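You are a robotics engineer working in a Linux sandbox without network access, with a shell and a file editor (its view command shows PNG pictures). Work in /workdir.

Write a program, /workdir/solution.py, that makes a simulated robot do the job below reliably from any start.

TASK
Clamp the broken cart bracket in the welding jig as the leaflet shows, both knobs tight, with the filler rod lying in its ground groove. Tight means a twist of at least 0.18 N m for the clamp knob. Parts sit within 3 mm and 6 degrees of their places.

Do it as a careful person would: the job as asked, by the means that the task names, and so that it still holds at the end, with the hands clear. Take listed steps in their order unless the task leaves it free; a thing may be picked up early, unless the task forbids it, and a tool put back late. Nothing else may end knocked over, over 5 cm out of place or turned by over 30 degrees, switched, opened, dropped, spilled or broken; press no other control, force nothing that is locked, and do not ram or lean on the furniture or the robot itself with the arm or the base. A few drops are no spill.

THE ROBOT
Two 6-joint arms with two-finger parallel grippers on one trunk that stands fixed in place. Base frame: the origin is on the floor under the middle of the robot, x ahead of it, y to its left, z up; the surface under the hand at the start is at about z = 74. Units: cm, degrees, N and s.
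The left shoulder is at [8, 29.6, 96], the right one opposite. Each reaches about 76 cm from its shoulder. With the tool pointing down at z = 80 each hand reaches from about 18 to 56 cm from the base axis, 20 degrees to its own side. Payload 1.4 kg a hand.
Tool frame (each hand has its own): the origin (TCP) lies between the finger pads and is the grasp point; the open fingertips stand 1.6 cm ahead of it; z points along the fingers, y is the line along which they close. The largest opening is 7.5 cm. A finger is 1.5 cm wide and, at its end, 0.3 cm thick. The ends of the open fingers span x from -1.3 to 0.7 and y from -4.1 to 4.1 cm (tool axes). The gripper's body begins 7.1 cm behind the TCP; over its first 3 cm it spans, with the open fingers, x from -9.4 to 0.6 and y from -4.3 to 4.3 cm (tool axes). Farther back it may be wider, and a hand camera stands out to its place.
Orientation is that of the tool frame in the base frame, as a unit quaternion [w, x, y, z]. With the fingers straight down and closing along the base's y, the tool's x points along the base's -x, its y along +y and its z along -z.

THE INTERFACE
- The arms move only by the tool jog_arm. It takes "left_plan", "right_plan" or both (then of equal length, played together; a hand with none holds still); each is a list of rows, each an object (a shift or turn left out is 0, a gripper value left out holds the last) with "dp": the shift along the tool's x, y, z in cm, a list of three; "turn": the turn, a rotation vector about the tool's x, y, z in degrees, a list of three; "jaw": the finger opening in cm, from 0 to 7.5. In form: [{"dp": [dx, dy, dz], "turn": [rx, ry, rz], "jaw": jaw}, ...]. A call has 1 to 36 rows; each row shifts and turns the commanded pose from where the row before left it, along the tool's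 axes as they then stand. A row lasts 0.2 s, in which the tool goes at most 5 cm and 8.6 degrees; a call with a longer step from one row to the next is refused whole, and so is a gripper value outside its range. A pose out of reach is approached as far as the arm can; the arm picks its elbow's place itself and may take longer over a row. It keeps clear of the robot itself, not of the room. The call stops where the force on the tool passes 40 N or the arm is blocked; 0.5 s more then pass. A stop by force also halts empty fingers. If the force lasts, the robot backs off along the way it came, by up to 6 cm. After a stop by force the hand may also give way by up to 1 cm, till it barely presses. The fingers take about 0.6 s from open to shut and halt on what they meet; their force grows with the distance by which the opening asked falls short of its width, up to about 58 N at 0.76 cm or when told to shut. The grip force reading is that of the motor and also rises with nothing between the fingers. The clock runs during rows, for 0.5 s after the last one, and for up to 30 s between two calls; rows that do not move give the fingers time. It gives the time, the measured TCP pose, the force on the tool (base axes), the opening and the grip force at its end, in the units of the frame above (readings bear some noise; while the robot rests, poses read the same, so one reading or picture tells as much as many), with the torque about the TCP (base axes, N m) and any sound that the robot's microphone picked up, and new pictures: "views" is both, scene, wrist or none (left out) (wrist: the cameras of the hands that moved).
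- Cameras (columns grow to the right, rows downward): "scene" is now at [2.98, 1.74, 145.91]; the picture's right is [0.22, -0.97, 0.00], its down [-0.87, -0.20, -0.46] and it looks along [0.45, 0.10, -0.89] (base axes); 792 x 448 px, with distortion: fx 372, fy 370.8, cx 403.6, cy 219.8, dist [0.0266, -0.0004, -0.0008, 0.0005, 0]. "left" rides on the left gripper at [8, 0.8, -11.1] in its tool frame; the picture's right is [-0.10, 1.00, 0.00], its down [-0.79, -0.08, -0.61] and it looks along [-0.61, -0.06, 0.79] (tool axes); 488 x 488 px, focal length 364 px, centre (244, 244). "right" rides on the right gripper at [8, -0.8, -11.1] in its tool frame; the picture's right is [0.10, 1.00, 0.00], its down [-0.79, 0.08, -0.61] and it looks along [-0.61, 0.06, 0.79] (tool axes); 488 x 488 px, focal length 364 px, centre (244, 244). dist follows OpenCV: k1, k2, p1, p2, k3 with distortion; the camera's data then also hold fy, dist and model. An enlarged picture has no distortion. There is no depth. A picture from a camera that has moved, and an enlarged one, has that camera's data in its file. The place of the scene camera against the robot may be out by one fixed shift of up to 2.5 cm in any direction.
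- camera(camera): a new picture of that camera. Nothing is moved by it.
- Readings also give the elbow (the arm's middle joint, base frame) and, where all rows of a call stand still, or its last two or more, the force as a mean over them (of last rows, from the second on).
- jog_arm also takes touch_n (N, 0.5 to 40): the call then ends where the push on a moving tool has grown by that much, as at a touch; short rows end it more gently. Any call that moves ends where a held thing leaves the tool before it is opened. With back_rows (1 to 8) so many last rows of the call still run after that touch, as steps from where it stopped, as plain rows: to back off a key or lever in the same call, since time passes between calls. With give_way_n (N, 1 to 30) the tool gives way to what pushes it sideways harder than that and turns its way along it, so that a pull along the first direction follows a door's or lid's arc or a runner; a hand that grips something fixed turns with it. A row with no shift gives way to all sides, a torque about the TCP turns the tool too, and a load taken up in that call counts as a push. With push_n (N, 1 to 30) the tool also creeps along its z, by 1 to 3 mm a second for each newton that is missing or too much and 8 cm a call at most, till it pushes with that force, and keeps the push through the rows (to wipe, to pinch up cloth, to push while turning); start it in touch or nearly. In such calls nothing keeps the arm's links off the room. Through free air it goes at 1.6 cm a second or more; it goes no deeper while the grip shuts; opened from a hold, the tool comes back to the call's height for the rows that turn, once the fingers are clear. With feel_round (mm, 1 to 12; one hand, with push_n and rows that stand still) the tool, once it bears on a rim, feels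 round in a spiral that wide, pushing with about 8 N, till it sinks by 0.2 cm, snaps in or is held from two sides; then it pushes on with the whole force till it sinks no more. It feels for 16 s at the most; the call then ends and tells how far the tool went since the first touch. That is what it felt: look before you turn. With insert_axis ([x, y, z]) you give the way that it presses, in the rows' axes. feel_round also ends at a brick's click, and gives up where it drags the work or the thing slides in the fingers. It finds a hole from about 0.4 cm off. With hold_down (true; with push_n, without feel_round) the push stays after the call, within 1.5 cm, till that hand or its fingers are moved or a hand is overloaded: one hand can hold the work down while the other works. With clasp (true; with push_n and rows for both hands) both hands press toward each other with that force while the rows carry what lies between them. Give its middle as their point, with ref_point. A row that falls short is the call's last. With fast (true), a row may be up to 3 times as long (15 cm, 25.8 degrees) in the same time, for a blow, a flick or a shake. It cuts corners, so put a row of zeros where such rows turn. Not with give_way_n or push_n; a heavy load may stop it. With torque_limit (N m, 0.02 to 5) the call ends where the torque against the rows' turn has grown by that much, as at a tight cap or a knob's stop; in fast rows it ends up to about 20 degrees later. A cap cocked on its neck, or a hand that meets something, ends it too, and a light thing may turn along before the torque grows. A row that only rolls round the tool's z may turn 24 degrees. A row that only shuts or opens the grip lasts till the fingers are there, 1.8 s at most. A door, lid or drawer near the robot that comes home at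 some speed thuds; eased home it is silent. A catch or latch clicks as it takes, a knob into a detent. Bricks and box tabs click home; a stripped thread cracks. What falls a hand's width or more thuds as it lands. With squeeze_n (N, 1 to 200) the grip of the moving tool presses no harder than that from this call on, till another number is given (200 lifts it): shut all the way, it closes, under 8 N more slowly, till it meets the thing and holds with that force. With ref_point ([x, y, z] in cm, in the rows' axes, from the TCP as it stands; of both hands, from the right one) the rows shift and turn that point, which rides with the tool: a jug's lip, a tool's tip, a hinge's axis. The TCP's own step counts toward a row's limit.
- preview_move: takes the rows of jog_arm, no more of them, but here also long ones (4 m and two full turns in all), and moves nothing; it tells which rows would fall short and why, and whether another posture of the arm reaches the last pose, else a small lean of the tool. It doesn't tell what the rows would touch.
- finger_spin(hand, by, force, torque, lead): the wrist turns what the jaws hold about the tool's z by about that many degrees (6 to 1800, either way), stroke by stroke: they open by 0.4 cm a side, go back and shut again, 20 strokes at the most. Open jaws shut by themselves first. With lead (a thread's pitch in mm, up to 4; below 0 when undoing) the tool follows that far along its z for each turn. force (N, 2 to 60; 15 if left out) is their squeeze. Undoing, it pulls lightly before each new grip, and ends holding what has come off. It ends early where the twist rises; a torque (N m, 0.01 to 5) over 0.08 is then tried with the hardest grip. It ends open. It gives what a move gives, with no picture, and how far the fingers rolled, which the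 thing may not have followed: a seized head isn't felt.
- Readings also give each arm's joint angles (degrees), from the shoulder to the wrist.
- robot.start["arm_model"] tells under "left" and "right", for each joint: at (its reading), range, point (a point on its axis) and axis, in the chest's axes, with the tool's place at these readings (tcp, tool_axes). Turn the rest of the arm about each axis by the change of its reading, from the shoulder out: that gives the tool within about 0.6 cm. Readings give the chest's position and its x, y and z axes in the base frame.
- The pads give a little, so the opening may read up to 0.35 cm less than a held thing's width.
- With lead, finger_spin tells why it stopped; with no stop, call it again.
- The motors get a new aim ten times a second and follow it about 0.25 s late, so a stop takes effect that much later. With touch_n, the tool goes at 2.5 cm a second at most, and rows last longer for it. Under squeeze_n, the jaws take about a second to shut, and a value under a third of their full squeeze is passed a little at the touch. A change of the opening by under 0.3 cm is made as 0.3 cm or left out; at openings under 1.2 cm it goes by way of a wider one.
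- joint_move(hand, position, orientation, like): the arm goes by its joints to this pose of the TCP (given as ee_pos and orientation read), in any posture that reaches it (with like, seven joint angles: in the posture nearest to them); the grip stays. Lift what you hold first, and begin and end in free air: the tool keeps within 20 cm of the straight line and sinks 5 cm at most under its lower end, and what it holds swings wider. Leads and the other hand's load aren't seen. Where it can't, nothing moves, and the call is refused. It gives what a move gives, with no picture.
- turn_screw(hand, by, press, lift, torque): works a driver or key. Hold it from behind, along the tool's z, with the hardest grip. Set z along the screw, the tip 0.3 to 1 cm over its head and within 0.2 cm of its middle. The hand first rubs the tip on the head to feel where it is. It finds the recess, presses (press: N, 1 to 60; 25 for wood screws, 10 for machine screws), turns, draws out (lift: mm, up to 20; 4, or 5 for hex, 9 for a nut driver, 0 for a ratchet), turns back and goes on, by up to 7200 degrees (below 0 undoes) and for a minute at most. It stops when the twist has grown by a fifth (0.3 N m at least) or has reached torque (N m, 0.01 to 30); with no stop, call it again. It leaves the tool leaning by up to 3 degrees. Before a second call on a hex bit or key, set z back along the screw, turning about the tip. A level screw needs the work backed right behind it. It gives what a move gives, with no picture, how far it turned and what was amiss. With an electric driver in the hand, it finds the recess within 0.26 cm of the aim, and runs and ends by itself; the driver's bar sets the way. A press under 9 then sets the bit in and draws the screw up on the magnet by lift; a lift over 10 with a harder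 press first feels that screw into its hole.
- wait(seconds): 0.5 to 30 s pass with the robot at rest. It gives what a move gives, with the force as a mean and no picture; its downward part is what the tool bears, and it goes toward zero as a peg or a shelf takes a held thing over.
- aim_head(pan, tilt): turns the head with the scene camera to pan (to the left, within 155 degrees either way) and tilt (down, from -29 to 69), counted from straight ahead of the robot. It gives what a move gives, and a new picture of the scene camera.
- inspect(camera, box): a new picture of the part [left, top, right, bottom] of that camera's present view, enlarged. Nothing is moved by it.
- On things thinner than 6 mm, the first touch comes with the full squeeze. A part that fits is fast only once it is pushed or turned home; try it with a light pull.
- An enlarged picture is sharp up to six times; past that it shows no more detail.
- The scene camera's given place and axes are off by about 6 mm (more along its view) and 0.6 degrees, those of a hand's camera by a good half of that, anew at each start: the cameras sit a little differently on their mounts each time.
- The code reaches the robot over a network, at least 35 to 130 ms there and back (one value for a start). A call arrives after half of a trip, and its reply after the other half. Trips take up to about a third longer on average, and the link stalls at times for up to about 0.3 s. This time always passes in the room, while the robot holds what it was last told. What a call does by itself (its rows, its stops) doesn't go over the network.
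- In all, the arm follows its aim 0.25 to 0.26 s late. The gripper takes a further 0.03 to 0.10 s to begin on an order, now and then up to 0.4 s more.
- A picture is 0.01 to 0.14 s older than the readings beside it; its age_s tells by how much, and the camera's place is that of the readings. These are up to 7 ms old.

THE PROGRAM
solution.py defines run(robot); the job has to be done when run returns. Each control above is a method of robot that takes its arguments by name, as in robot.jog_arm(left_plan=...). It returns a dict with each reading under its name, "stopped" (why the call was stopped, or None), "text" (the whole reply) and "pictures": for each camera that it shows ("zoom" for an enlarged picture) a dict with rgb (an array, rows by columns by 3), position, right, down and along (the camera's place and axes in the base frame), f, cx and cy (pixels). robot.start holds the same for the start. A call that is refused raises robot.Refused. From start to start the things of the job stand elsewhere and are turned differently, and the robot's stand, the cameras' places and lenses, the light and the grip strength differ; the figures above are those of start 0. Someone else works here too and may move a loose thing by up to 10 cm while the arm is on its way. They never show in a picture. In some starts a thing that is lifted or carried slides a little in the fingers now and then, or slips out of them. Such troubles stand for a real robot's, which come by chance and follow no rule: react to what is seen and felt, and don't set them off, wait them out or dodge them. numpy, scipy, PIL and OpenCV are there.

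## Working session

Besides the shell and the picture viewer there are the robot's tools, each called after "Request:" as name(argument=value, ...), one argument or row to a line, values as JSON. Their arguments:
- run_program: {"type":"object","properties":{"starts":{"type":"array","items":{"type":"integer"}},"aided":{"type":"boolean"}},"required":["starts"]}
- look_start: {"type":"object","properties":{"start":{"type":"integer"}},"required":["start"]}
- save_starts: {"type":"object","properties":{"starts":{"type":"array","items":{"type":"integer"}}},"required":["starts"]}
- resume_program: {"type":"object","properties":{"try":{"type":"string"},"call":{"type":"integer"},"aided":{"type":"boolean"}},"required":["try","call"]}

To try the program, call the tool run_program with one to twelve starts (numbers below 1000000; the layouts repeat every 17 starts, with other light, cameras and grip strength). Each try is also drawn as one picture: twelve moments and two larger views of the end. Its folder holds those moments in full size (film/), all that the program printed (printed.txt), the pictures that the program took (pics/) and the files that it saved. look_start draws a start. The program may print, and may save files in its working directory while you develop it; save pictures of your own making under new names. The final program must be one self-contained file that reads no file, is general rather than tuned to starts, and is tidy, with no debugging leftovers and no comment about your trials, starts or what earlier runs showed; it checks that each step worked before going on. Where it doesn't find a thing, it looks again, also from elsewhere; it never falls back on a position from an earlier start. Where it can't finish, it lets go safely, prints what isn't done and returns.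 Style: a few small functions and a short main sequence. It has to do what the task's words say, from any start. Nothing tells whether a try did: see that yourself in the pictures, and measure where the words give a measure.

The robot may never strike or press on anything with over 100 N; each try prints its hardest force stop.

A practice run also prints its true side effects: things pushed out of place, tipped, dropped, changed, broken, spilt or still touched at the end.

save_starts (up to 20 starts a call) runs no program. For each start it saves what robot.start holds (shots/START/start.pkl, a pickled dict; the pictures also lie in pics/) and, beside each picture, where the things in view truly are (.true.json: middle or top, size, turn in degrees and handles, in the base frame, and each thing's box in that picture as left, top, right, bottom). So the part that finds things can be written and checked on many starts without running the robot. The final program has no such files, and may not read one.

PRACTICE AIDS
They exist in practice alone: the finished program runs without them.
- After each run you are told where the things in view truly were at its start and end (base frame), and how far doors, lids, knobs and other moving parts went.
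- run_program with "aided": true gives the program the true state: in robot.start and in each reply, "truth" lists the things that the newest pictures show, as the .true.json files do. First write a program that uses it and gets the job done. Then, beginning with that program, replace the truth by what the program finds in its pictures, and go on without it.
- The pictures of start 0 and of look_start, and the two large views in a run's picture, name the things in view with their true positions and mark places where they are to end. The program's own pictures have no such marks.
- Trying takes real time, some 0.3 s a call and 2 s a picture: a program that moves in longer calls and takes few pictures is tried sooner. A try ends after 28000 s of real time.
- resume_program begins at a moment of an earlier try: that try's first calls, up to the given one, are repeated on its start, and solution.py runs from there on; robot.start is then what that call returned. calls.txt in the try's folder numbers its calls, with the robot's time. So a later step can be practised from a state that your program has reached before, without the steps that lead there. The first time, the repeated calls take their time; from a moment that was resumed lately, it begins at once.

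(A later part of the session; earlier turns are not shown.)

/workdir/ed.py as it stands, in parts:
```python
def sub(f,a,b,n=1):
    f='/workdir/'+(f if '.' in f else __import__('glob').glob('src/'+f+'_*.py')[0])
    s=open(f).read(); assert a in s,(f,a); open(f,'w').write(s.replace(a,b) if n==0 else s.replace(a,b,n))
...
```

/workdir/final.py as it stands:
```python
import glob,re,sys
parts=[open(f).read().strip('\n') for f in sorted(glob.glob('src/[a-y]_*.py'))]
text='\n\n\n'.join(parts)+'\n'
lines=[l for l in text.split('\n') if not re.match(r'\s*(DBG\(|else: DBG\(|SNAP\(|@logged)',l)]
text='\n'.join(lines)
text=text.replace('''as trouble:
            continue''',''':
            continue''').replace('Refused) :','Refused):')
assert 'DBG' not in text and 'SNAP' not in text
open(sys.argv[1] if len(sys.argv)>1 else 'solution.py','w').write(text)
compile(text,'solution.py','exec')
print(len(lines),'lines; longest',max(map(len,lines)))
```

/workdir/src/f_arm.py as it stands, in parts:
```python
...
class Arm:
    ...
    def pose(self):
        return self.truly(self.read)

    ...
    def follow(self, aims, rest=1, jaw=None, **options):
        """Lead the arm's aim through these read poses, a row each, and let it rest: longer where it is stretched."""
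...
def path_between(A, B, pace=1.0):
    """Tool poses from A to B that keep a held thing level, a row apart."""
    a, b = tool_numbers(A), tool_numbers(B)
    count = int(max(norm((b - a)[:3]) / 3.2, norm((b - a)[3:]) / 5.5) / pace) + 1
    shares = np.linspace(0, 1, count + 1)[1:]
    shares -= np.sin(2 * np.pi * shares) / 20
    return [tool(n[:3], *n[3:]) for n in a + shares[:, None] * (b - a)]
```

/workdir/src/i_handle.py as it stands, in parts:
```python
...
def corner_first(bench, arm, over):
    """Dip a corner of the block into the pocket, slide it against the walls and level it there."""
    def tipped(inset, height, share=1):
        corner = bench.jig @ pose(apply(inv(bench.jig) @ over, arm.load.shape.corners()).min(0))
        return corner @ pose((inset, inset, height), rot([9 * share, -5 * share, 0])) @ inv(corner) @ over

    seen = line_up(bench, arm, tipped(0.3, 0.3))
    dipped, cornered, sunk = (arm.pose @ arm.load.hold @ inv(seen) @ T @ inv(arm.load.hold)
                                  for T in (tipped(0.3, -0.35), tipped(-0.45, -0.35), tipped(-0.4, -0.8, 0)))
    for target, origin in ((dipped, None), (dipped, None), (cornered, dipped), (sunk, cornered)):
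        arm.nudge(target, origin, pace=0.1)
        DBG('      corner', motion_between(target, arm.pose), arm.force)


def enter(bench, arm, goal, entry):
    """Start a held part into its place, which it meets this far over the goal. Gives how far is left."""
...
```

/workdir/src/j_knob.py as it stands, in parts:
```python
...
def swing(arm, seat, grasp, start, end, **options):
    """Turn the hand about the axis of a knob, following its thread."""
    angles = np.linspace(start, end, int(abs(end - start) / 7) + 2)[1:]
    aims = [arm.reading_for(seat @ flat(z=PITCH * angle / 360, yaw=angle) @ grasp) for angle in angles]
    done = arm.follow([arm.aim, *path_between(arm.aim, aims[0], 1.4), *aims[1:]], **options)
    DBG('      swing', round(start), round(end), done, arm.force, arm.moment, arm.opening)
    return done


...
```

```bash
cd /workdir; cat src/k_hunt.py src/l_main.py
```

```text
# ---------------------------------------------------------------- what has fallen or is missing

def hand_views(bench, thing, arm, place):
    """Pictures of a place from two sides, as far as this arm gets there."""
    planner, views = Planner(bench, thing), []
    for turns in ((35, 15, 0), (-35, -15)):
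        tools = np.array([arm.viewpoint(place, bearing(place - arm.base) + turn, tilt, 27)
                          for turn in turns for tilt in (15, -5, 30, -25, 45)])
        tools = tools[room(widened(bench.clutter, 4), tools, BODY) > 0]
        for T in tools[planner.costs(tools, np.zeros(len(tools)), 1)[bench.arms.index(arm)] < 5]:
            if confirmed(arm, T, 7.5) and route(bench, arm, T):
                travel(bench, arm, T, jaw=7.5, rest=8)
                views.append(arm.look())
                break
    go_home(bench, arm)
    return views


def close_views(bench, thing, place):
    """Pictures of a place: from the head, and from the nearer hand or else the other."""
    arm, head = bench.arms[int(place[1] < 0)], bench.look(place, 20)
    views = hand_views(bench, thing, arm, place) or hand_views(bench, thing, bench.other(arm), place)
    if norm(place - bench.jig[:3, 3]) < 16:
        for view in views:
            on_jig(bench, view, 1.5)
    return [head, *views]


def guesses(thing, shape, view, place, reach):
    """Poses that explain a picture, for each way in which the thing may lie and for several heights."""
    eye = view.camera[:3, 3]
    for rest in rests(thing.kind):
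        found = [T for _, T in search(shape.at(rest), 360, view, place[:2], reach)]
        for T in found[:1] + [T for T in found if abs(T - found[0]).max() > 0.7][:1]:
            sight = eye - T[:3, 3]
            yield from (pose(sight * height / sight[2]) @ T @ rest for height in (0, 1.5, 3, 4.5))


def examine(bench, thing, place, clues):
    """The merit and the pose of the best match for a thing that lies in any way near a place."""
    shape, scene, views = bench.filled(thing), bench.scene(thing), close_views(bench, thing, place)
    SNAP('examine', bench, thing, place, [(view.camera, view.screen) for view in views], big=True)
    heights, points = height_map(scene), surface(shape, 0.7)

    def gaps(T):
        return np.subtract(*sample(heights, T[None], points))[0]

    def possible(T, slack):
        return (gaps(T).min() < slack and apply(T, points)[:, 2].min() > TABLE - slack
                and all(norm((T - twin.pose)[:3, 3]) > 1 for twin in bench.twins(thing)))

    def merit(T, score):
        cells = bench.table.covered_by(shape.at(T))
        return score + 0.2 if clues[cells].sum() > cells.sum() / 4 else score - (gaps(T) < -0.3).mean()

    starts = [T for view, reach in zip(views, (3, 6)) for T in guesses(thing, shape, view, place, reach)]
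    starts += [thing.pose] * (thing.pose is not None)
    fits = [fuse(shape, T, views, spread([8, 8, 4], 1), 1.5, scene) for T in starts if possible(T, 1.2)]
    best, T = max(((merit(T, score), T) for T, score in fits if possible(T, 0.7)), key=lambda pair: pair[0], default=(0, None))
    if best:
        DBG('   examined', thing.kind, place, best, T[:3, 3], T[2, :3], gaps(T).min(), len(fits), views=views, shapes=[shape.at(T)])
        if norm(motion_between(T, levelled(thing.kind, T))[:3]) < 5:
            T = levelled(thing.kind, T)
        T = raised(T, max(-gaps(T).min() * (gaps(T).min() > -0.2), TABLE - apply(T, points)[:, 2].min()))
    return best, T


def clues_to(bench, thing):
    """The cells in which a thing may show: what is unexplained or, once it has been seen, its place and what is new."""
    table = bench.table
    clues = ~table.bare & ~grown(table.covered_by(bench.scene(thing)), 0.4)
    if thing.sighting:
        T, colours = thing.sighting
        clues = clues & table.changed(bench.first_colours) | table.changed(colours) | table.covered_by(thing.shape.at(T))
    hands = sum(((fingers(0) + fingers(7.5) + PALM).at(arm.home) for arm in bench.arms), Shape())
    twins = sum((twin.shape.at(twin.pose) for twin in bench.twins(thing)), Shape())
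    return clues & table.top & ~grown(table.covered_by(hands), 5) & ~table.covered_by(twins)


def hunt(bench, thing):
    """Look closely at the clues to a thing, then where it was last, then at the jig."""
    last = (bench.jig if thing.pose is None else thing.pose @ pose(thing.shape.middle()))[:2, 3]
    clues = clues_to(bench, thing)
    spots = bench.table.spots(clues & ~bench.table.bare, 2, 0 if thing.sighting else 0.35)
    visited, best = [], (0.64, None)
    for place in sorted(spots, key=lambda spot: norm(spot - last))[:6] + [last, bench.jig[:2, 3]]:
        if best[0] < 0.78 and all(norm(place - other) > 3 for other in visited):
            visited.append(place)
            best = max(best, examine(bench, thing, np.r_[place, TABLE + 1], clues), key=lambda pair: pair[0])
    bench.record(thing, best[1])
    thing.examined, bench.clutter = True, bench.table.clutter(bench.taken())
# ---------------------------------------------------------------- the job

def withdraw(bench, arm):
    arm.nudge(raised(arm.pose, 4))
    go_home(bench, arm)


def in_place(thing, T, goal):
    period, limit = PERIOD.get(thing.kind, 360), 0.22 if thing.kind == "rod" else 0.3
    askew = abs((heading(T) - heading(goal) + period / 2) % period - period / 2) if period > 90 else 0
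    return norm(T[:3, 3] - goal[:3, 3]) < limit and T[2, 2] > np.cos(np.radians(5)) and askew < 4


def in_groove(rod, goal):
    ends = apply(inv(goal) @ rod.pose, np.array([[-3.5, 0, 0.25], [3.5, 0, 0.25]]))
    return (abs(ends) < (4.7, 0.4, 0.85)).all()


def seated(bench, thing):
    """Whether a part shows in its place, to the head and to the hands."""
    SNAP('seated', bench, thing)
    middle, fixture = bench.jig[:3, 3] + 2 * UP, bench.fixture(thing).at(bench.jig)
    views = [eye.look(middle, 20) for eye in (bench, *bench.arms)]
    views = [view for view in views if on_jig(bench, view, 2.5)]
    starts = [thing.pose @ flat(x) for x in (np.linspace(-1.2, 1.2, 9) if thing.kind == "rod" else [0])]
    fits = [fit(thing.shape, T, views, spread(2, 0.3), 0.5, fixture) for T in starts]
    seen, score, _ = max(fits, key=lambda result: result[1])
    DBG('SEATED', thing.kind, score, motion_between(thing.pose, seen), views=views, shapes=[fixture, thing.shape.at(seen)])
    return score > 0.5 and in_place(thing, seen, thing.pose)


def candidates(bench, kind):
    """The loose parts of a kind that are seen. One that has gone astray comes first."""
    bench.survey()
    things = [thing for thing in bench.things if thing.kind == kind and not thing.placed]
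    for thing in things:
        if thing.astray():
            hunt(bench, thing)
            if thing.seen:
                return [thing]
    for thing in things:
        if not any(thing.seen for thing in things) and not thing.astray():
            hunt(bench, thing.seat[0] if thing.seat else thing)
    if not any(thing.seen for thing in things):
        raise Trouble(f"no {kind} is to be seen")
    return [thing for thing in things if thing.seen]


def next_move(bench, things, goals, rise):
    """The best move with one of these things. One that is hard to get at is looked at closely first."""
    move = min((Planner(bench, thing).plan(goals, rise) for thing in things), key=lambda move: move.cost)
    thing = move.thing or things[0]
    if (move.cost > 10 or len(thing.failed) > 1) and not thing.examined and not thing.seat:
        hunt(bench, thing)
        move = Planner(bench, thing).plan(goals, rise) if thing.seen else Move(np.inf)
    if move.cost == np.inf:
        raise Trouble(f"the {thing.kind} is out of reach")
    return move


def carry(bench, move, goal, entry):
    """Pick a part up, and set it down for a new grasp or put it in. Gives whether it is in its place."""
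    arm, thing = move.arm, move.thing
    thing.failed.append((arm, move.grasp))
    pick(bench, move)
    if not move.final:
        put_down(bench, arm, move.end)
    elif thing.kind == "knob":
        start_thread(bench, arm, move.end, entry)
        thing.pose = move.end
        return True
    else:
        place(bench, arm, move.end, entry)
        thing.pose = goal
    thing.failed.pop()
    withdraw(bench, arm)
    return move.final and seated(bench, thing)


def advance(bench, kind, goal, entry):
    """Make the best next move for a step of the leaflet. Gives the move once the part is in its place."""
    things, goals = candidates(bench, kind), goal_poses(bench, kind, goal)
    SNAP('plan', bench, kind, goal, entry, big=True)
    first, goal, entry = things[0], bench.jig @ goal, TABLE + entry - goals[0][2, 3]
    if kind != "knob" and in_place(first, first.pose, goal):
        return Move(0, first)
    if kind == "rod" and in_groove(first, goal):
        DBG('STEP slide', '-', goal[:3, 3] - first.pose[:3, 3])
        withdraw(bench, slide(bench, first, goal))
        return Move(0, first) if seated(bench, first) else None
    move = next_move(bench, things, goals, entry + 1.5)
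    if move.grasp is None:
        DBG('STEP push', move.arm.name, move.cost, tool_numbers(move.thing.pose @ move.start), move.end[:3, 3] - move.thing.pose[:3, 3])
        (pull if move.opening else push)(bench, move)
        return withdraw(bench, move.arm)
    DBG('STEP', kind, move.arm.name, move.cost, tool_numbers(move.thing.pose @ move.start), tool_numbers(move.end @ move.grasp), 'twist', norm(motion_between(move.start, move.grasp)[:3]), move.grasp[:3, 3], move.opening)
    return move if carry(bench, move, goal, entry) else None


def set_aside(bench, arm):
    """Put what a hand holds on the nearest free spot, or else on what is under it."""
    planner, grasp = Planner(bench, arm.load), inv(arm.load.hold)
    spots = planner.spots(True)
    costs = planner.costs(spots @ grasp, np.full(len(spots), arm.opening), 3)[bench.arms.index(arm)]
    costs += 5 * (spots[:, 2, 2] < 0.9) + norm(spots[:, :3, 3] - arm.pose[:3, 3]) / 20
    for k in np.argsort(costs)[:20]:
        if costs[k] < np.inf and confirmed(arm, spots[k] @ grasp, arm.opening + 1.5):
            return put_down(bench, arm, spots[k])
    lower(arm, arm.pose[2, 3] - TABLE)
    arm.load.pose = arm.pose @ arm.load.hold
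    arm.grip(arm.opening + 1.5)


def clear_hands(bench):
    """Set down what a hand still holds, and bring both hands out of the way."""
    for arm, _ in itertools.product(bench.arms, range(3)):
        try:
            if arm.load:
                set_aside(bench, arm)
            if norm(motion_between(arm.pose, arm.home)[3:]) > 5:
                arm.grip(arm.opening + 1)
                withdraw(bench, arm)
        except (Trouble, bench.robot.Refused) as trouble:
            DBG('TROUBLE in clearing', trouble)
            continue


def bring_in(bench, kind, goal, entry):
    """Get a part into its place, with fresh tries where something goes wrong. Gives the last move."""
    troubles = []
    for _ in range(14):
        try:
            move = advance(bench, kind, goal, entry)
            if move:
                return move
        except (Trouble, bench.robot.Refused) as trouble:
            DBG('TROUBLE', trouble)
            troubles.append(str(trouble))
            if len(troubles) > 6 or troubles.count(troubles[-1]) > 3:
                raise
            clear_hands(bench)
    raise Trouble(f"the {kind} does not get into its place")


def carry_out(bench, kind, goal, entry):
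    move = bring_in(bench, kind, goal, entry)
    if kind == "knob":
        tighten(bench, move.arm, move.thing, move.grasp)
        withdraw(bench, move.arm)
    move.thing.placed, move.thing.pose = True, flat(*(bench.jig @ goal)[:3, 3], heading(move.thing.pose))


@logged
def run(robot):
    bench, steps = Bench(robot), list(STEPS)
    try:
        for arm in bench.arms:
            arm.move(arm.home, rest=4)
        bench.find_jig()
        for arm in bench.arms:
            calibrate(bench, arm)
        while steps:
            carry_out(bench, *steps[0])
            steps.pop(0)
        print("Done.")
    except (Trouble, robot.Refused) as trouble:
        clear_hands(bench)
        print(f"Not done ({trouble}):", ", ".join(kind for kind, _, _ in steps))
```

```bash
cd /workdir; cat t60.py; python3 t60.py 2>&1 | tail -60
```

```text
import glob,re,sys,numpy as np
np.set_printoptions(precision=2,suppress=True,linewidth=200)
def arr(s): return np.array(s.split(),float)
for f in sorted(glob.glob('runs/04[235]_start*/dbg.txt')):
    blocks=re.split(r'\n(?=\[\d+ \d+s\] STEP)',open(f).read())[1:]
    for b in blocks:
        ats=re.findall(r' at \[(.*?)\]',b)
        if len(ats)>=2:
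            w=b.split('\n')[0].split(); t=arr(re.findall(r'\[(.*?)\]',b.split('\n')[0])[2])
            print(f[5:-8],w[3],w[4],'yaw/tilt',t[3:5])
            c,s=np.cos(np.radians(t[3])),np.sin(np.radians(t[3])); R=np.array([[c,s],[-s,c]])
            last=None
            for l in b.split('\n'):
                m=re.search(r'(miss|at|down) \[(.*?)\]',l)
                if m and m[1]=='miss': last=arr(m[2])
                elif m: 
                    a=arr(m[2]); print('     ',m[1],'lined',-(R@last[3:5]) if m[1]=='at' else '','seen',R@a[3:5],'z',a[5].round(2),'rot',a[:3])
043_start274 pin left yaw/tilt [-75.38  35.  ]
      at lined [-0. -0.] seen [ 0.07 -0.01] z -0.04 rot [-0.22 -0.35  0.44]
      at lined [-0.02  0.05] seen [-0.13 -0.01] z -0.64 rot [-0.27 -0.11 -0.22]
      down lined  seen [-0.04  0.  ] z 0.04 rot [-0.28  0.09 -0.05]
043_start278 strap right yaw/tilt [ 0.19 20.  ]
      at lined [0.07 0.03] seen [0.13 0.05] z -0.03 rot [ 0.08 -0.11 -0.11]
      at lined [ 0.03 -0.02] seen [-0.06  0.07] z -0.24 rot [0.51 0.15 0.32]
      at lined [0.06 0.01] seen [-0.06  0.07] z -0.46 rot [0.18 0.14 0.21]
      down lined  seen [-0.04  0.06] z 0.08 rot [0.21 0.21 0.17]
043_start286 pin left yaw/tilt [-89.53  45.  ]
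      at lined [ 0.01 -0.  ] seen [0.11 0.09] z 0.07 rot [-0.53 -0.19  0.44]
      at lined [-0.06 -0.01] seen [-0.1  -0.02] z -0.44 rot [ 0.05  0.1  -0.18]
      down lined  seen [-0.1  -0.02] z 0.08 rot [-0.1   0.06 -0.27]
043_start287 pin left yaw/tilt [-45.96  35.  ]
      at lined [-0.03  0.04] seen [0.06 0.  ] z -0.15 rot [-0.82 -0.34 -0.06]
      at lined [-0.08 -0.04] seen [ 0.01 -0.04] z -0.53 rot [ 0.17  0.18 -0.14]
      down lined  seen [ 0.06 -0.03] z -0.01 rot [-0.48 -0.08 -0.28]
043_start288 round left yaw/tilt [75.28 -0.  ]
      at lined [-0.01 -0.02] seen [-0.04 -0.06] z -0.14 rot [-0.34 -0.38  0.15]
      at lined [ 0.01 -0.02] seen [0.04 0.05] z -0.59 rot [-0.11 -0.1  -0.02]
      down lined  seen [-0.03  0.03] z 0.21 rot [-0.26 -0.   -0.01]
043_start288 strap left yaw/tilt [ 0.28 20.  ]
      at lined [ 0.01 -0.08] seen [-0.07 -0.04] z -0.25 rot [-0.14 -0.03 -0.32]
      at lined [-0.01 -0.02] seen [-0.07 -0.06] z -0.72 rot [-0.22  0.26 -0.43]
      down lined  seen [-0.06 -0.05] z 0.11 rot [-0.14  0.33 -0.41]
045_start297 pin left yaw/tilt [-44.87  30.  ]
      at lined [-0.02 -0.04] seen [ 0.04 -0.03] z -0.11 rot [-0.07 -0.18 -0.03]
      at lined [ 0.02 -0.04] seen [-0.01 -0.04] z -0.65 rot [-0.02  0.13  0.32]
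      down lined  seen [ 0.01 -0.01] z 0.05 rot [-0.05  0.01  0.28]
045_start299 pin left yaw/tilt [-89.74  45.  ]
      at lined [ 0.04 -0.  ] seen [0.   0.02] z -0.07 rot [-0.3   0.09  0.31]
      at lined [0.09 0.04] seen [-0.   -0.01] z -0.09 rot [-0.29  0.28  0.52]
      at lined [ 0.07 -0.03] seen [-0.11 -0.09] z -0.71 rot [-0.31  0.34  0.18]
      down lined  seen [-0.11 -0.09] z 0.07 rot [-0.3   0.19 -0.05]
045_start299 strap left yaw/tilt [ 0.26 40.  ]
      at lined [-0.02 -0.01] seen [ 0.03 -0.01] z -0.24 rot [-0.27  0.12 -0.03]
      at lined [-0.01  0.02] seen [ 0.08 -0.1 ] z -0.27 rot [-0.46  0.06 -0.14]
      down lined  seen [ 0.08 -0.1 ] z 1.46 rot [ 0.53 -0.11  0.28]
      at lined [-0.03 -0.01] seen [ 0.07 -0.07] z -0.32 rot [0.07 0.18 0.  ]
      down lined  seen [0.06 0.01] z -0.0 rot [ 0.22 -0.25 -0.05]
045_start302 strap right yaw/tilt [-0.06 40.  ]
      at lined [-0. -0.] seen [0.08 0.03] z -0.24 rot [0.25 0.11 0.09]
      at lined [-0. -0.] seen [ 0.   -0.03] z -0.28 rot [-0.52  0.02 -1.26]
      down lined  seen [ 0.24 -0.02] z -0.08 rot [0.  0.6 0.5]
045_start302 knob left yaw/tilt [ 5.94 35.  ]
      at lined [0.02 0.09] seen [0.09 0.05] z -0.06 rot [-0.01 -0.22  0.19]
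      at lined [ 0.01 -0.01] seen [-0.1  -0.12] z -0.15 rot [-0.45 -0.26 -0.37]
045_start303 pin left yaw/tilt [-89.97  45.  ]
      at lined [0.02 0.07] seen [-0.09 -0.04] z -0.05 rot [-0.33  0.57 -0.01]
      at lined [0.03 0.03] seen [0.02 0.03] z 0.03 rot [-0.62  0.5  -0.65]
      at lined [ 0.07 -0.04] seen [ 0.04 -0.03] z 0.04 rot [-0.58  0.56 -0.12]
045_start303 strap right yaw/tilt [ 0.03 40.  ]
      at lined [-0.02 -0.04] seen [ 0.19 -0.05] z -0.13 rot [ 0.1  -0.2  -0.27]
      at lined [-0.04  0.04] seen [ 0.03 -0.01] z -0.74 rot [-0.08 -0.29 -0.28]
      down lined  seen [ 0.09 -0.01] z -0.02 rot [0.49 0.18 0.23]
045_start309 strap left yaw/tilt [ 0.12 40.  ]
      at lined [-0.02 -0.03] seen [-0.01 -0.04] z -0.17 rot [-0.5  -0.54 -0.25]
      at lined [0.01 0.05] seen [0.02 0.04] z -0.2 rot [ 0.12  0.22 -0.14]
      at lined [ 0.01 -0.  ] seen [-0.07 -0.03] z -0.41 rot [ 0.17 -0.04 -0.58]
      down lined  seen [-0.02 -0.01] z -0.04 rot [ 0.6   1.13 -0.15]
```

```bash
cd /workdir; cat src/f_arm.py src/g_bench.py
```

```text
# ---------------------------------------------------------------- the arms

UPPER_ARM, FOREARM = 26.4, 25.22
ERROR_SPREAD = np.r_[1.5, 1.2, 1.2, 4, 1.5, 1.5, 0.15, 0.25, 0.3, 0.3, 0.5, 0.5, 0.1, 2, 2, 1, 0.1, 0.1, 0.1]


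def posture(side, T):
    """For tool poses: the joints' places and axes, and how many cm (or 5 degrees) are left to a limit."""
    x, z = T[..., :3, 0], T[..., :3, 2]
    base = np.broadcast_to([6.0, 30.0 * side, 96.0], x.shape)
    hand = T[..., :3, 3] - 16.63 * z - 4.4 * x
    out = unit((hand - base) * [1, 1, 0])
    across = np.cross(UP, out)
    link = unit(z - across * (z * across).sum(-1, keepdims=True))
    swivel = np.cross(across, link)
    shoulder, wrist = base + 2 * out, hand - 7.4 * link
    span, line = norm(wrist - shoulder)[..., None], unit(wrist - shoulder)
    along = np.minimum((UPPER_ARM ** 2 - FOREARM ** 2 + span ** 2) / (2 * span), UPPER_ARM)
    elbow = shoulder + along * line + np.sqrt(np.maximum(UPPER_ARM ** 2 - along ** 2, 0)) * np.cross(line, across)

    def angle(a, b, axis):
        return np.degrees(np.arctan2((np.cross(a, b) * axis).sum(-1), (a * b).sum(-1)))

    spare = np.min([UPPER_ARM + FOREARM - span[..., 0],
                    (88 - abs(angle(wrist - elbow, link, across) - 13.76)) / 5,
                    (88 - abs(angle(link, z, swivel))) / 5,
                    (118 - abs(angle(swivel, x, z))) / 5], axis=0)
    places = np.stack([base, shoulder, elbow, wrist, hand, hand], -2)
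    return places, np.stack([0 * x + UP, across, across, across, swivel, z], -2), spare


class Arm:
    """One arm. Its readings are off by errors that it learns from pictures; `pose` is the corrected one."""

    def __init__(self, robot, name):
        self.robot, self.name, self.side = robot, name, SIDE[name]
        self.base = np.array([6.0, 30.0 * self.side, 96.0])
        self.home = tool((22, 32 * self.side, 107), -25 * self.side, 36)
        self.mount = camera_pose({"position": [8.05, 0.78 * self.side, -11.05],
                                  "right": [-0.0975 * self.side, 0.9952, 0],
                                  "down": [-0.787, -0.0771 * self.side, -0.612],
                                  "along": [-0.609, -0.0597 * self.side, 0.7908]})
        self.lens = robot.camera(camera=name)["pictures"][name]
        self.errors, self.sightings = np.zeros(len(ERROR_SPREAD)), []
        self.note(robot.start)
        self.aim, self.load = self.read, None

    def note(self, reply):
        w, x, y, z = reply[self.name + "_orientation"]
        self.read = pose(reply[self.name + "_ee_pos"], Rotation.from_quat([x, y, z, w]).as_matrix())
        self.opening = reply[self.name + "_width"]
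        self.force = np.array(reply[self.name + "_wrist_force"])
        self.moment = np.array(reply[self.name + "_moment"])
        return reply

    @property
    def pose(self):
        return self.truly(self.read)

    @property
    def mean_pose(self):
        """The same on average: a stretched arm sways slowly about its aim."""
        return self.truly(self.aim if posture(self.side, self.aim)[2] < 0.6 else self.read)

    def truly(self, read, change=0):
        """The true poses for read ones.

        The errors are an offset of each joint, the sag of the middle joints, a turn and a shift of
        the base, and a shift of the tool.
        """
        offsets, sag, base_turn, base_shift, shift = np.split(self.errors + change, [6, 10, 13, 16])
        places, axes, _ = posture(self.side, read)
        loads = (np.cross((read @ (-3, 0, -9, 1))[..., None, :3] - places, -UP) * axes).sum(-1) / 10
        turns, T = (offsets + np.r_[0, sag, 0] * loads)[..., None] * axes, read @ pose(shift)
        for k in reversed(range(6)):
            T = about(places[..., k, :], turns[..., k, :]) @ T
        return pose(base_shift) @ about(self.base, base_turn) @ T

    def reading_for(self, target):
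        read = target
        for _ in range(3):
            read = read @ np.linalg.inv(self.truly(read)) @ target
        return read

    def spare(self, targets):
        """How much reach is left at these true poses."""
        return posture(self.side, self.reading_for(targets))[2]

    def eased(self, read, spare):
        """A read pose shifted or tipped in the arm's plane till it has that much reach left, as far as this helps."""
        while True:
            out = unit((read[:3, 3] - self.base) * (1, 1, 0))
            tips = about(read[:3, 3], np.outer((-0.3, 0.3), np.cross(UP, out)))
            choices = np.array([np.eye(4), pose(-0.2 * out), pose(0.2 * out), *tips]) @ read
            spares = posture(self.side, choices)[2]
            if spares[0] > min(spare, spares.max() - 0.02):
                return read
            read = choices[spares.argmax()]

    def learn(self, seen, known, information):
        """Take into account that a thing at a known pose showed at another."""
        weight = np.linalg.inv(np.linalg.inv(information / 10 + 0.01 * np.eye(6)) + spread(0.15, 0.08))
        self.sightings.append((self.read, inv(self.pose) @ seen, known, weight))
        for _ in range(3):
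            curvature, pull = np.diag(ERROR_SPREAD ** -2), -self.errors / ERROR_SPREAD ** 2
            for read, relative, known, weight in self.sightings:
                shown = self.truly(read) @ relative
                slopes = np.array([motion_between(shown, self.truly(read, change) @ relative) / 0.01
                                   for change in 0.01 * np.eye(len(ERROR_SPREAD))])
                curvature = curvature + slopes @ weight @ slopes.T
                pull = pull + slopes @ weight @ motion_between(shown, known)
            self.errors = self.errors + np.linalg.solve(curvature, pull)

    def look(self, point=None, width=None):
        """A picture from the hand: the whole of it, or a part this wide around a point."""
        camera = self.pose @ self.mount
        if point is None:
            picture = self.robot.camera(camera=self.name)["pictures"][self.name]
        else:
            picture = enlarge(self.robot, self.name, View(self.lens, camera), point, width)
        view = View(picture, camera, 0.12)
        view.screen = (fingers(self.opening) + PALM).at(self.pose)
        return view

    def viewpoint(self, point, yaw, tilt, distance):
        """The tool pose from which the hand's camera sees a point clear of the fingers."""
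        T = tool((0, 0, 0), yaw, tilt)
        return pose(point - apply(T @ self.mount, distance * unit(UP - Y / 4))) @ T

    def reaches(self, aims):
        """Whether the arm can go through these read poses."""
        rows = rows_through([self.read, *aims[:-1:1 + len(aims) // 30], aims[-1]])
        return "short" not in self.robot.preview_move(**{self.name + "_plan": rows})["text"]

    def follow(self, aims, rest=1, jaw=None, **options):
        """Lead the arm's aim through these read poses, a row each, and let it rest: longer where it is stretched."""
        rest += 10 * (len(aims) > 0 and posture(self.side, aims[-1])[2] < 1.2)
        aims = [self.aim, *aims] + [(aims or [self.aim])[-1]] * rest
        rows = rows_through(aims)
        if jaw is not None:
            rows[0]["jaw"] = float(np.clip(jaw, 0, 7.5))
        for first in range(0, len(rows), 36):
            reply = self.note(self.robot.jog_arm(**{self.name + "_plan": rows[first:first + 36]}, **options))
            if self.load and ("left the tool" in (reply["stopped"] or "") or self.opening < 0.2):
                DBG('   DROP', self.load.kind, self.opening, tool_numbers(self.pose))
                self.load.pose, self.load, self.aim = self.pose @ self.load.hold, None, self.read
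                raise Trouble("a part slipped out of the fingers")
            if reply["stopped"] or "out of reach" in reply["text"]:
                DBG('   short', [l for l in reply["text"].split(chr(10)) if 'row' in l], motion_between(self.read, aims[-1]))
                self.aim = self.read
                return False
        self.aim = aims[-1]
        return True

    def way(self, targets, spare=0.5):
        """The aims that lead through these true poses, bent where the arm would have too little reach left."""
        ends = [self.read] + [self.reading_for(T) for T in targets]
        aims = [self.read] + [self.eased(aim, spare) for A, B in zip(ends, ends[1:]) for aim in path_between(A, B)]
        return [aim for A, B in zip(aims, aims[1:]) for aim in path_between(A, B, 1.45)]

    def move(self, *targets, spare=0.5, **options):
        self.aim = self.read
        return self.follow(self.way(targets, spare), **options)

    def nudge(self, target, origin=None, pace=0.3, **options):
        """Move the aim by as much as lies between two true poses; the first is the hand's if left out."""
        start = self.read if origin is None else self.reading_for(origin)
        end = moved(self.aim, motion_between(start, self.reading_for(target)))
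        return self.follow(path_between(self.aim, self.eased(end, 0.15), pace), **options)

    def grip(self, opening, **options):
        self.load = None
        self.follow([], jaw=opening, **options)


def rows_through(poses):
    steps = [inv(A) @ B for A, B in zip(poses, poses[1:])]
    return [{"dp": step[:3, 3].tolist(), "turn": rotvec(step[:3, :3]).tolist()} for step in steps]


def path_between(A, B, pace=1.0):
    """Tool poses from A to B that keep a held thing level, a row apart."""
    a, b = tool_numbers(A), tool_numbers(B)
    count = int(max(norm((b - a)[:3]) / 3.2, norm((b - a)[3:]) / 5.5) / pace) + 1
    shares = np.linspace(0, 1, count + 1)[1:]
    shares -= np.sin(2 * np.pi * shares) / 20
    return [tool(n[:3], *n[3:]) for n in a + shares[:, None] * (b - a)]
# ---------------------------------------------------------------- the bench

class Thing:
    """A part or a holder. `pose` is where it was last, and `seen` whether it is known to be there now.

    `examined` is whether that comes from a close look, `sighting` its pose and the table's colours
    when it was last seen, `seat` the holder and the slot that it is in, `hold` its pose in the frame
    of the tool that has it, and `failed` the arms and grasps with which moving it has gone wrong.
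    """

    def __init__(self, kind, seat=None):
        self.kind, self.shape, self.seat = kind, SHAPES[kind], seat
        self.pose, self.seen, self.examined, self.placed = None, False, False, False
        self.sighting, self.hold, self.failed = None, None, []

    def astray(self):
        """Whether it may have fallen or rolled, so that only a close look tells how it lies."""
        if self.pose is None or self.seat or self.placed:
            return False
        return self.kind in ("pin", "rod") or self.pose[2, 2] < 0.99 or self.pose[2, 3] > TABLE + 0.3


class Bench:
    """The robot and what it knows of the jig, the parts and the table."""

    def __init__(self, robot):
        self.robot = robot
        self.arms = [Arm(robot, name) for name in SIDE]
        self.jig, self.head, self.head_error = None, None, np.eye(4)
        self.table, self.clutter, self.first_colours = None, None, None
        self.things = [Thing(kind) for kind in ("block", "heel", "strap", "strap", "round", "square", "knob", "knob")]
        for kind, (content, slots) in HOLDERS.items():
            holder = Thing(kind)
            self.things += [holder] + [Thing(content, (holder, slot)) for slot in slots]

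    def other(self, arm):
        return self.arms[arm is self.arms[0]]

    def look(self, point, width):
        """A picture from the head of what lies within this width around a point."""
        picture = enlarge(self.robot, "scene", self.head, np.asarray(point, float), width)
        return View(picture, self.head_error @ camera_pose(picture))

    def overview(self):
        corners = self.head.pixels(np.array([[x, y, TABLE] for x in (16, 84) for y in (-56, 56)]))
        low, high = np.maximum(corners.min(0), 0), np.minimum(corners.max(0), self.head.size)
        views = []
        for tile in itertools.product((0, 0.47), repeat=2):
            corner = low + tile * (high - low)
            box = [int(n) for n in (*corner, *(corner + 0.53 * (high - low)))]
            picture = self.robot.inspect(camera="scene", box=box)["pictures"]["zoom"]
            views.append(View(picture, self.head_error @ camera_pose(picture)))
        return Overview(views)

    def find_jig(self):
        """Find the jig, and put the head camera's pose right by it."""
        for pan, tilt in ((0, 58), (8, 54), (-8, 62)):
            self.head = View(self.robot.aim_head(pan=pan, tilt=tilt)["pictures"]["scene"])
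            overview, shape = self.overview(), SHAPES["jig"]
            guesses = [T for spot in overview.spots(overview.masks["grey"], 8)
                       for _, T in search(shape, 360, self.head, spot, 6)[:2]]
            fits = [fit(shape, T, overview.views, spread([0.5, 0.5, 4], [1, 1, 1.5]), 0.8) for T in guesses]
            seen, score, _ = max(fits, key=lambda result: result[1], default=(None, 0, None))
            if score > 0.55:
                seen, _, _ = fit(shape, seen, [self.look(seen[:3, 3] + 2 * UP, 19)], spread(0.5, 1))
                self.jig = flat(*seen[:2, 3], TABLE, heading(seen))
                self.head_error = self.jig @ inv(seen)
                self.head.camera = self.head_error @ self.head.camera
                return
        raise Trouble("the jig was not found")

    def survey(self):
        """Find the loose things, where they were or else anywhere on the table."""
        self.table = self.overview()
        if self.first_colours is None:
            self.first_colours = self.table.colours
        loose = [thing for thing in self.things if not thing.placed and not thing.seat]
        for thing in loose:
            self.record(thing, None)
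            if thing.pose is not None and not thing.astray():
                T, score, _ = fit(self.filled(thing), thing.pose, self.table.views, ON_TABLE)
                self.record(thing, T if score > 0.55 else None)
        for thing in loose:
            if not thing.seen and not thing.astray():
                self.record(thing, self.table.find(thing.kind, self.filled(thing), self.taken()))
        self.clutter = self.table.clutter(self.taken())

    def record(self, thing, T):
        """Note that a thing, with what is in it, was seen at a pose, or not seen."""
        for each, slot in [(thing, np.eye(4))] + [(content, content.seat[1]) for content in self.contents(thing)]:
            each.seen, each.examined = T is not None, False
            if each.seen:
                each.pose, each.sighting = T @ slot, (T @ slot, self.table.colours)

    def scene(self, without=None):
        """The shape of the jig and of all things that are seen."""
        return sum((t.shape.at(t.pose) for t in self.things if t.seen and t is not without), SHAPES["jig"].at(self.jig))

    def taken(self):
        return self.table.covered_by(self.scene())

    def twins(self, thing):
        return [other for other in self.things if other.seen and other.kind == thing.kind and other is not thing]

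    def contents(self, holder):
        return [thing for thing in self.things if thing.seat and thing.seat[0] is holder]

    def filled(self, holder):
        return sum((thing.shape.at(thing.seat[1]) for thing in self.contents(holder)), holder.shape)

    def heights(self, without=None):
        """How high everything but this thing stands in each cell."""
        return np.maximum(self.clutter, height_map(self.scene(without)))

    def fixture(self, without=None):
        """The jig with the parts that are in it, in its own frame."""
        return sum((t.shape.at(inv(self.jig) @ t.pose) for t in self.things if t.placed and t is not without),
                   SHAPES["jig"])


def calibrate_camera(arm):
    """Find where the hand's camera sits from the fingers in its pictures."""
    covariance = spread(0.25, 0.35)
    for opening in (6.5, 4, 1.5):
        arm.grip(opening)
        view = arm.look()
        view.screen, view.size[1] = Shape(), 320
        seen, score, information = sweep(fingers(arm.opening), arm.pose, view, covariance, 0.8)
        DBG('mount', arm.name, opening, arm.opening, score, (inv(seen) @ view.camera)[:3, 3], view=view, shapes=[fingers(arm.opening).at(seen)])
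        if score > 0.3:
            arm.mount = inv(seen) @ view.camera
            covariance = np.linalg.inv(np.linalg.inv(covariance) + information / 10)


def sight_jig(bench, arm, view, distance, turns=(0,)):
    seen, score, information = sweep(bench.fixture(), bench.jig, view, spread(3, 3), distance, turns)
    DBG('jig', arm.name, score, motion_between(bench.jig, seen), view=view, shapes=[bench.fixture().at(seen)])
    if score > 0.4:
        arm.learn(seen, bench.jig, information)
    return score > 0.4


def calibrate(bench, arm):
    """Learn the arm's errors by looking at the jig from several sides."""
    middle = bench.jig[:3, 3] + 3 * UP
    sight_jig(bench, arm, arm.look(middle, 55), 10, (-6, -3, 0, 3, 6))
    for k, (yaw, tilt, distance) in enumerate(((35, 20, 36), (5, 20, 28), (80, 20, 26), (30, 35, 25))):
        if not arm.move(arm.viewpoint(middle, -yaw * arm.side, tilt, distance), spare=3, rest=8):
            arm.follow([], rest=15)
        if k == 0:
            calibrate_camera(arm)
            arm.grip(7.5)
        sight_jig(bench, arm, arm.look(), 4, (-3, 0, 3))
    arm.move(arm.home, rest=4, jaw=3)
```

```bash
cd /workdir; cat ed.py; python3 - <<'E'
from ed import *
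sub('i','''    for _ in range(3):
        depth = enter(bench, arm, goal, entry)
''','''    for back in (0, 0.13, 0.2):    # a tilted hand tends to bring a part down a little too far ahead
        depth = enter(bench, arm, pose(-back * arm.pose[:3, 2] * (1, 1, 0)) @ goal, entry)
''')
sub('i','''                                  for T in (tipped(0.3, -0.35)''','''                              for T in (tipped(0.3, -0.35)''')
sub('j','''    done = arm.follow([arm.aim, *path_between(arm.aim, aims[0], 1.4), *aims[1:]], **options)
    DBG('      swing', round(start), round(end), done, arm.force, arm.moment, arm.opening)
    return done
''','''    DBG('      swing', round(start), round(end), arm.force, arm.moment, arm.opening)
    return arm.follow([arm.aim, *path_between(arm.aim, aims[0], 1.4), *aims[1:]], **options)
''')
E
python3 final.py /tmp/f.py; awk 'length>120 {print FILENAME": "FNR": "length": "$0}' /tmp/f.py
```

```text
def sub(f,a,b,n=1):
    f='/workdir/'+(f if '.' in f else __import__('glob').glob('src/'+f+'_*.py')[0])
    s=open(f).read(); assert a in s,(f,a); open(f,'w').write(s.replace(a,b) if n==0 else s.replace(a,b,n))
def fn(f,name,new):
    """replace a top-level def / method by name"""
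    import re
    f='/workdir/'+__import__('glob').glob('src/'+f+'_*.py')[0]
    s=open(f).read(); m=re.search(r'^( *)def '+name+r'\(',s,re.M); assert m,(f,name)
    ind=m.group(1); e=re.search(r'\n\n+(?= {0,%d}\S)'%len(ind),s[m.start():])
    end=m.start()+e.start() if e else len(s.rstrip('\n'))
    if new.strip(): open(f,'w').write(s[:m.start()]+new.strip('\n')+s[end:])
    else: open(f,'w').write(s[:m.start()]+s[end:].lstrip('\n'))
1763 lines; longest 130
/tmp/f.py: 299: 123:     "heel": [((0, y, 1.95), X, abs(y) / 3) for y in (0, -2, 2, -4.5, 4.5)] + [((0, y, 1.4), UP, DEAR) for y in (-4, 0, 4)],
/tmp/f.py: 330: 130: CAMERA_BOX = solid(*[level(oblong(x0, x1, -2.4, 2.4), z) for x0, x1, z in ((0.6, 9, -14.5), (0.6, 10.6, -12.7), (7, 9.1, -10.3))])
/tmp/f.py: 425: 122:             self.maps = [np.pad(cv2.GaussianBlur(m / (m + 150), (0, 0), 1.5), BORDER, constant_values=0.1) for m in clear]
/tmp/f.py: 460: 125:                 rates = 100 * ((view.pixels(points[:, None] + 0.01 * np.eye(3)) - pixels[:, None]) * normals[:, None]).sum(2)
/tmp/f.py: 1156: 123:                 table += 3 + bool(turn % 90) + min((self.starts(path[-1], twist)[2] + remaining).min() for twist in TWISTS)
/tmp/f.py: 1570: 127:     best, T = max(((merit(T, score), T) for T, score in fits if possible(T, 0.7)), key=lambda pair: pair[0], default=(0, None))
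/tmp/f.py: 1584: 121:         clues = clues & table.changed(bench.first_colours) | table.changed(colours) | table.covered_by(thing.shape.at(T))
```

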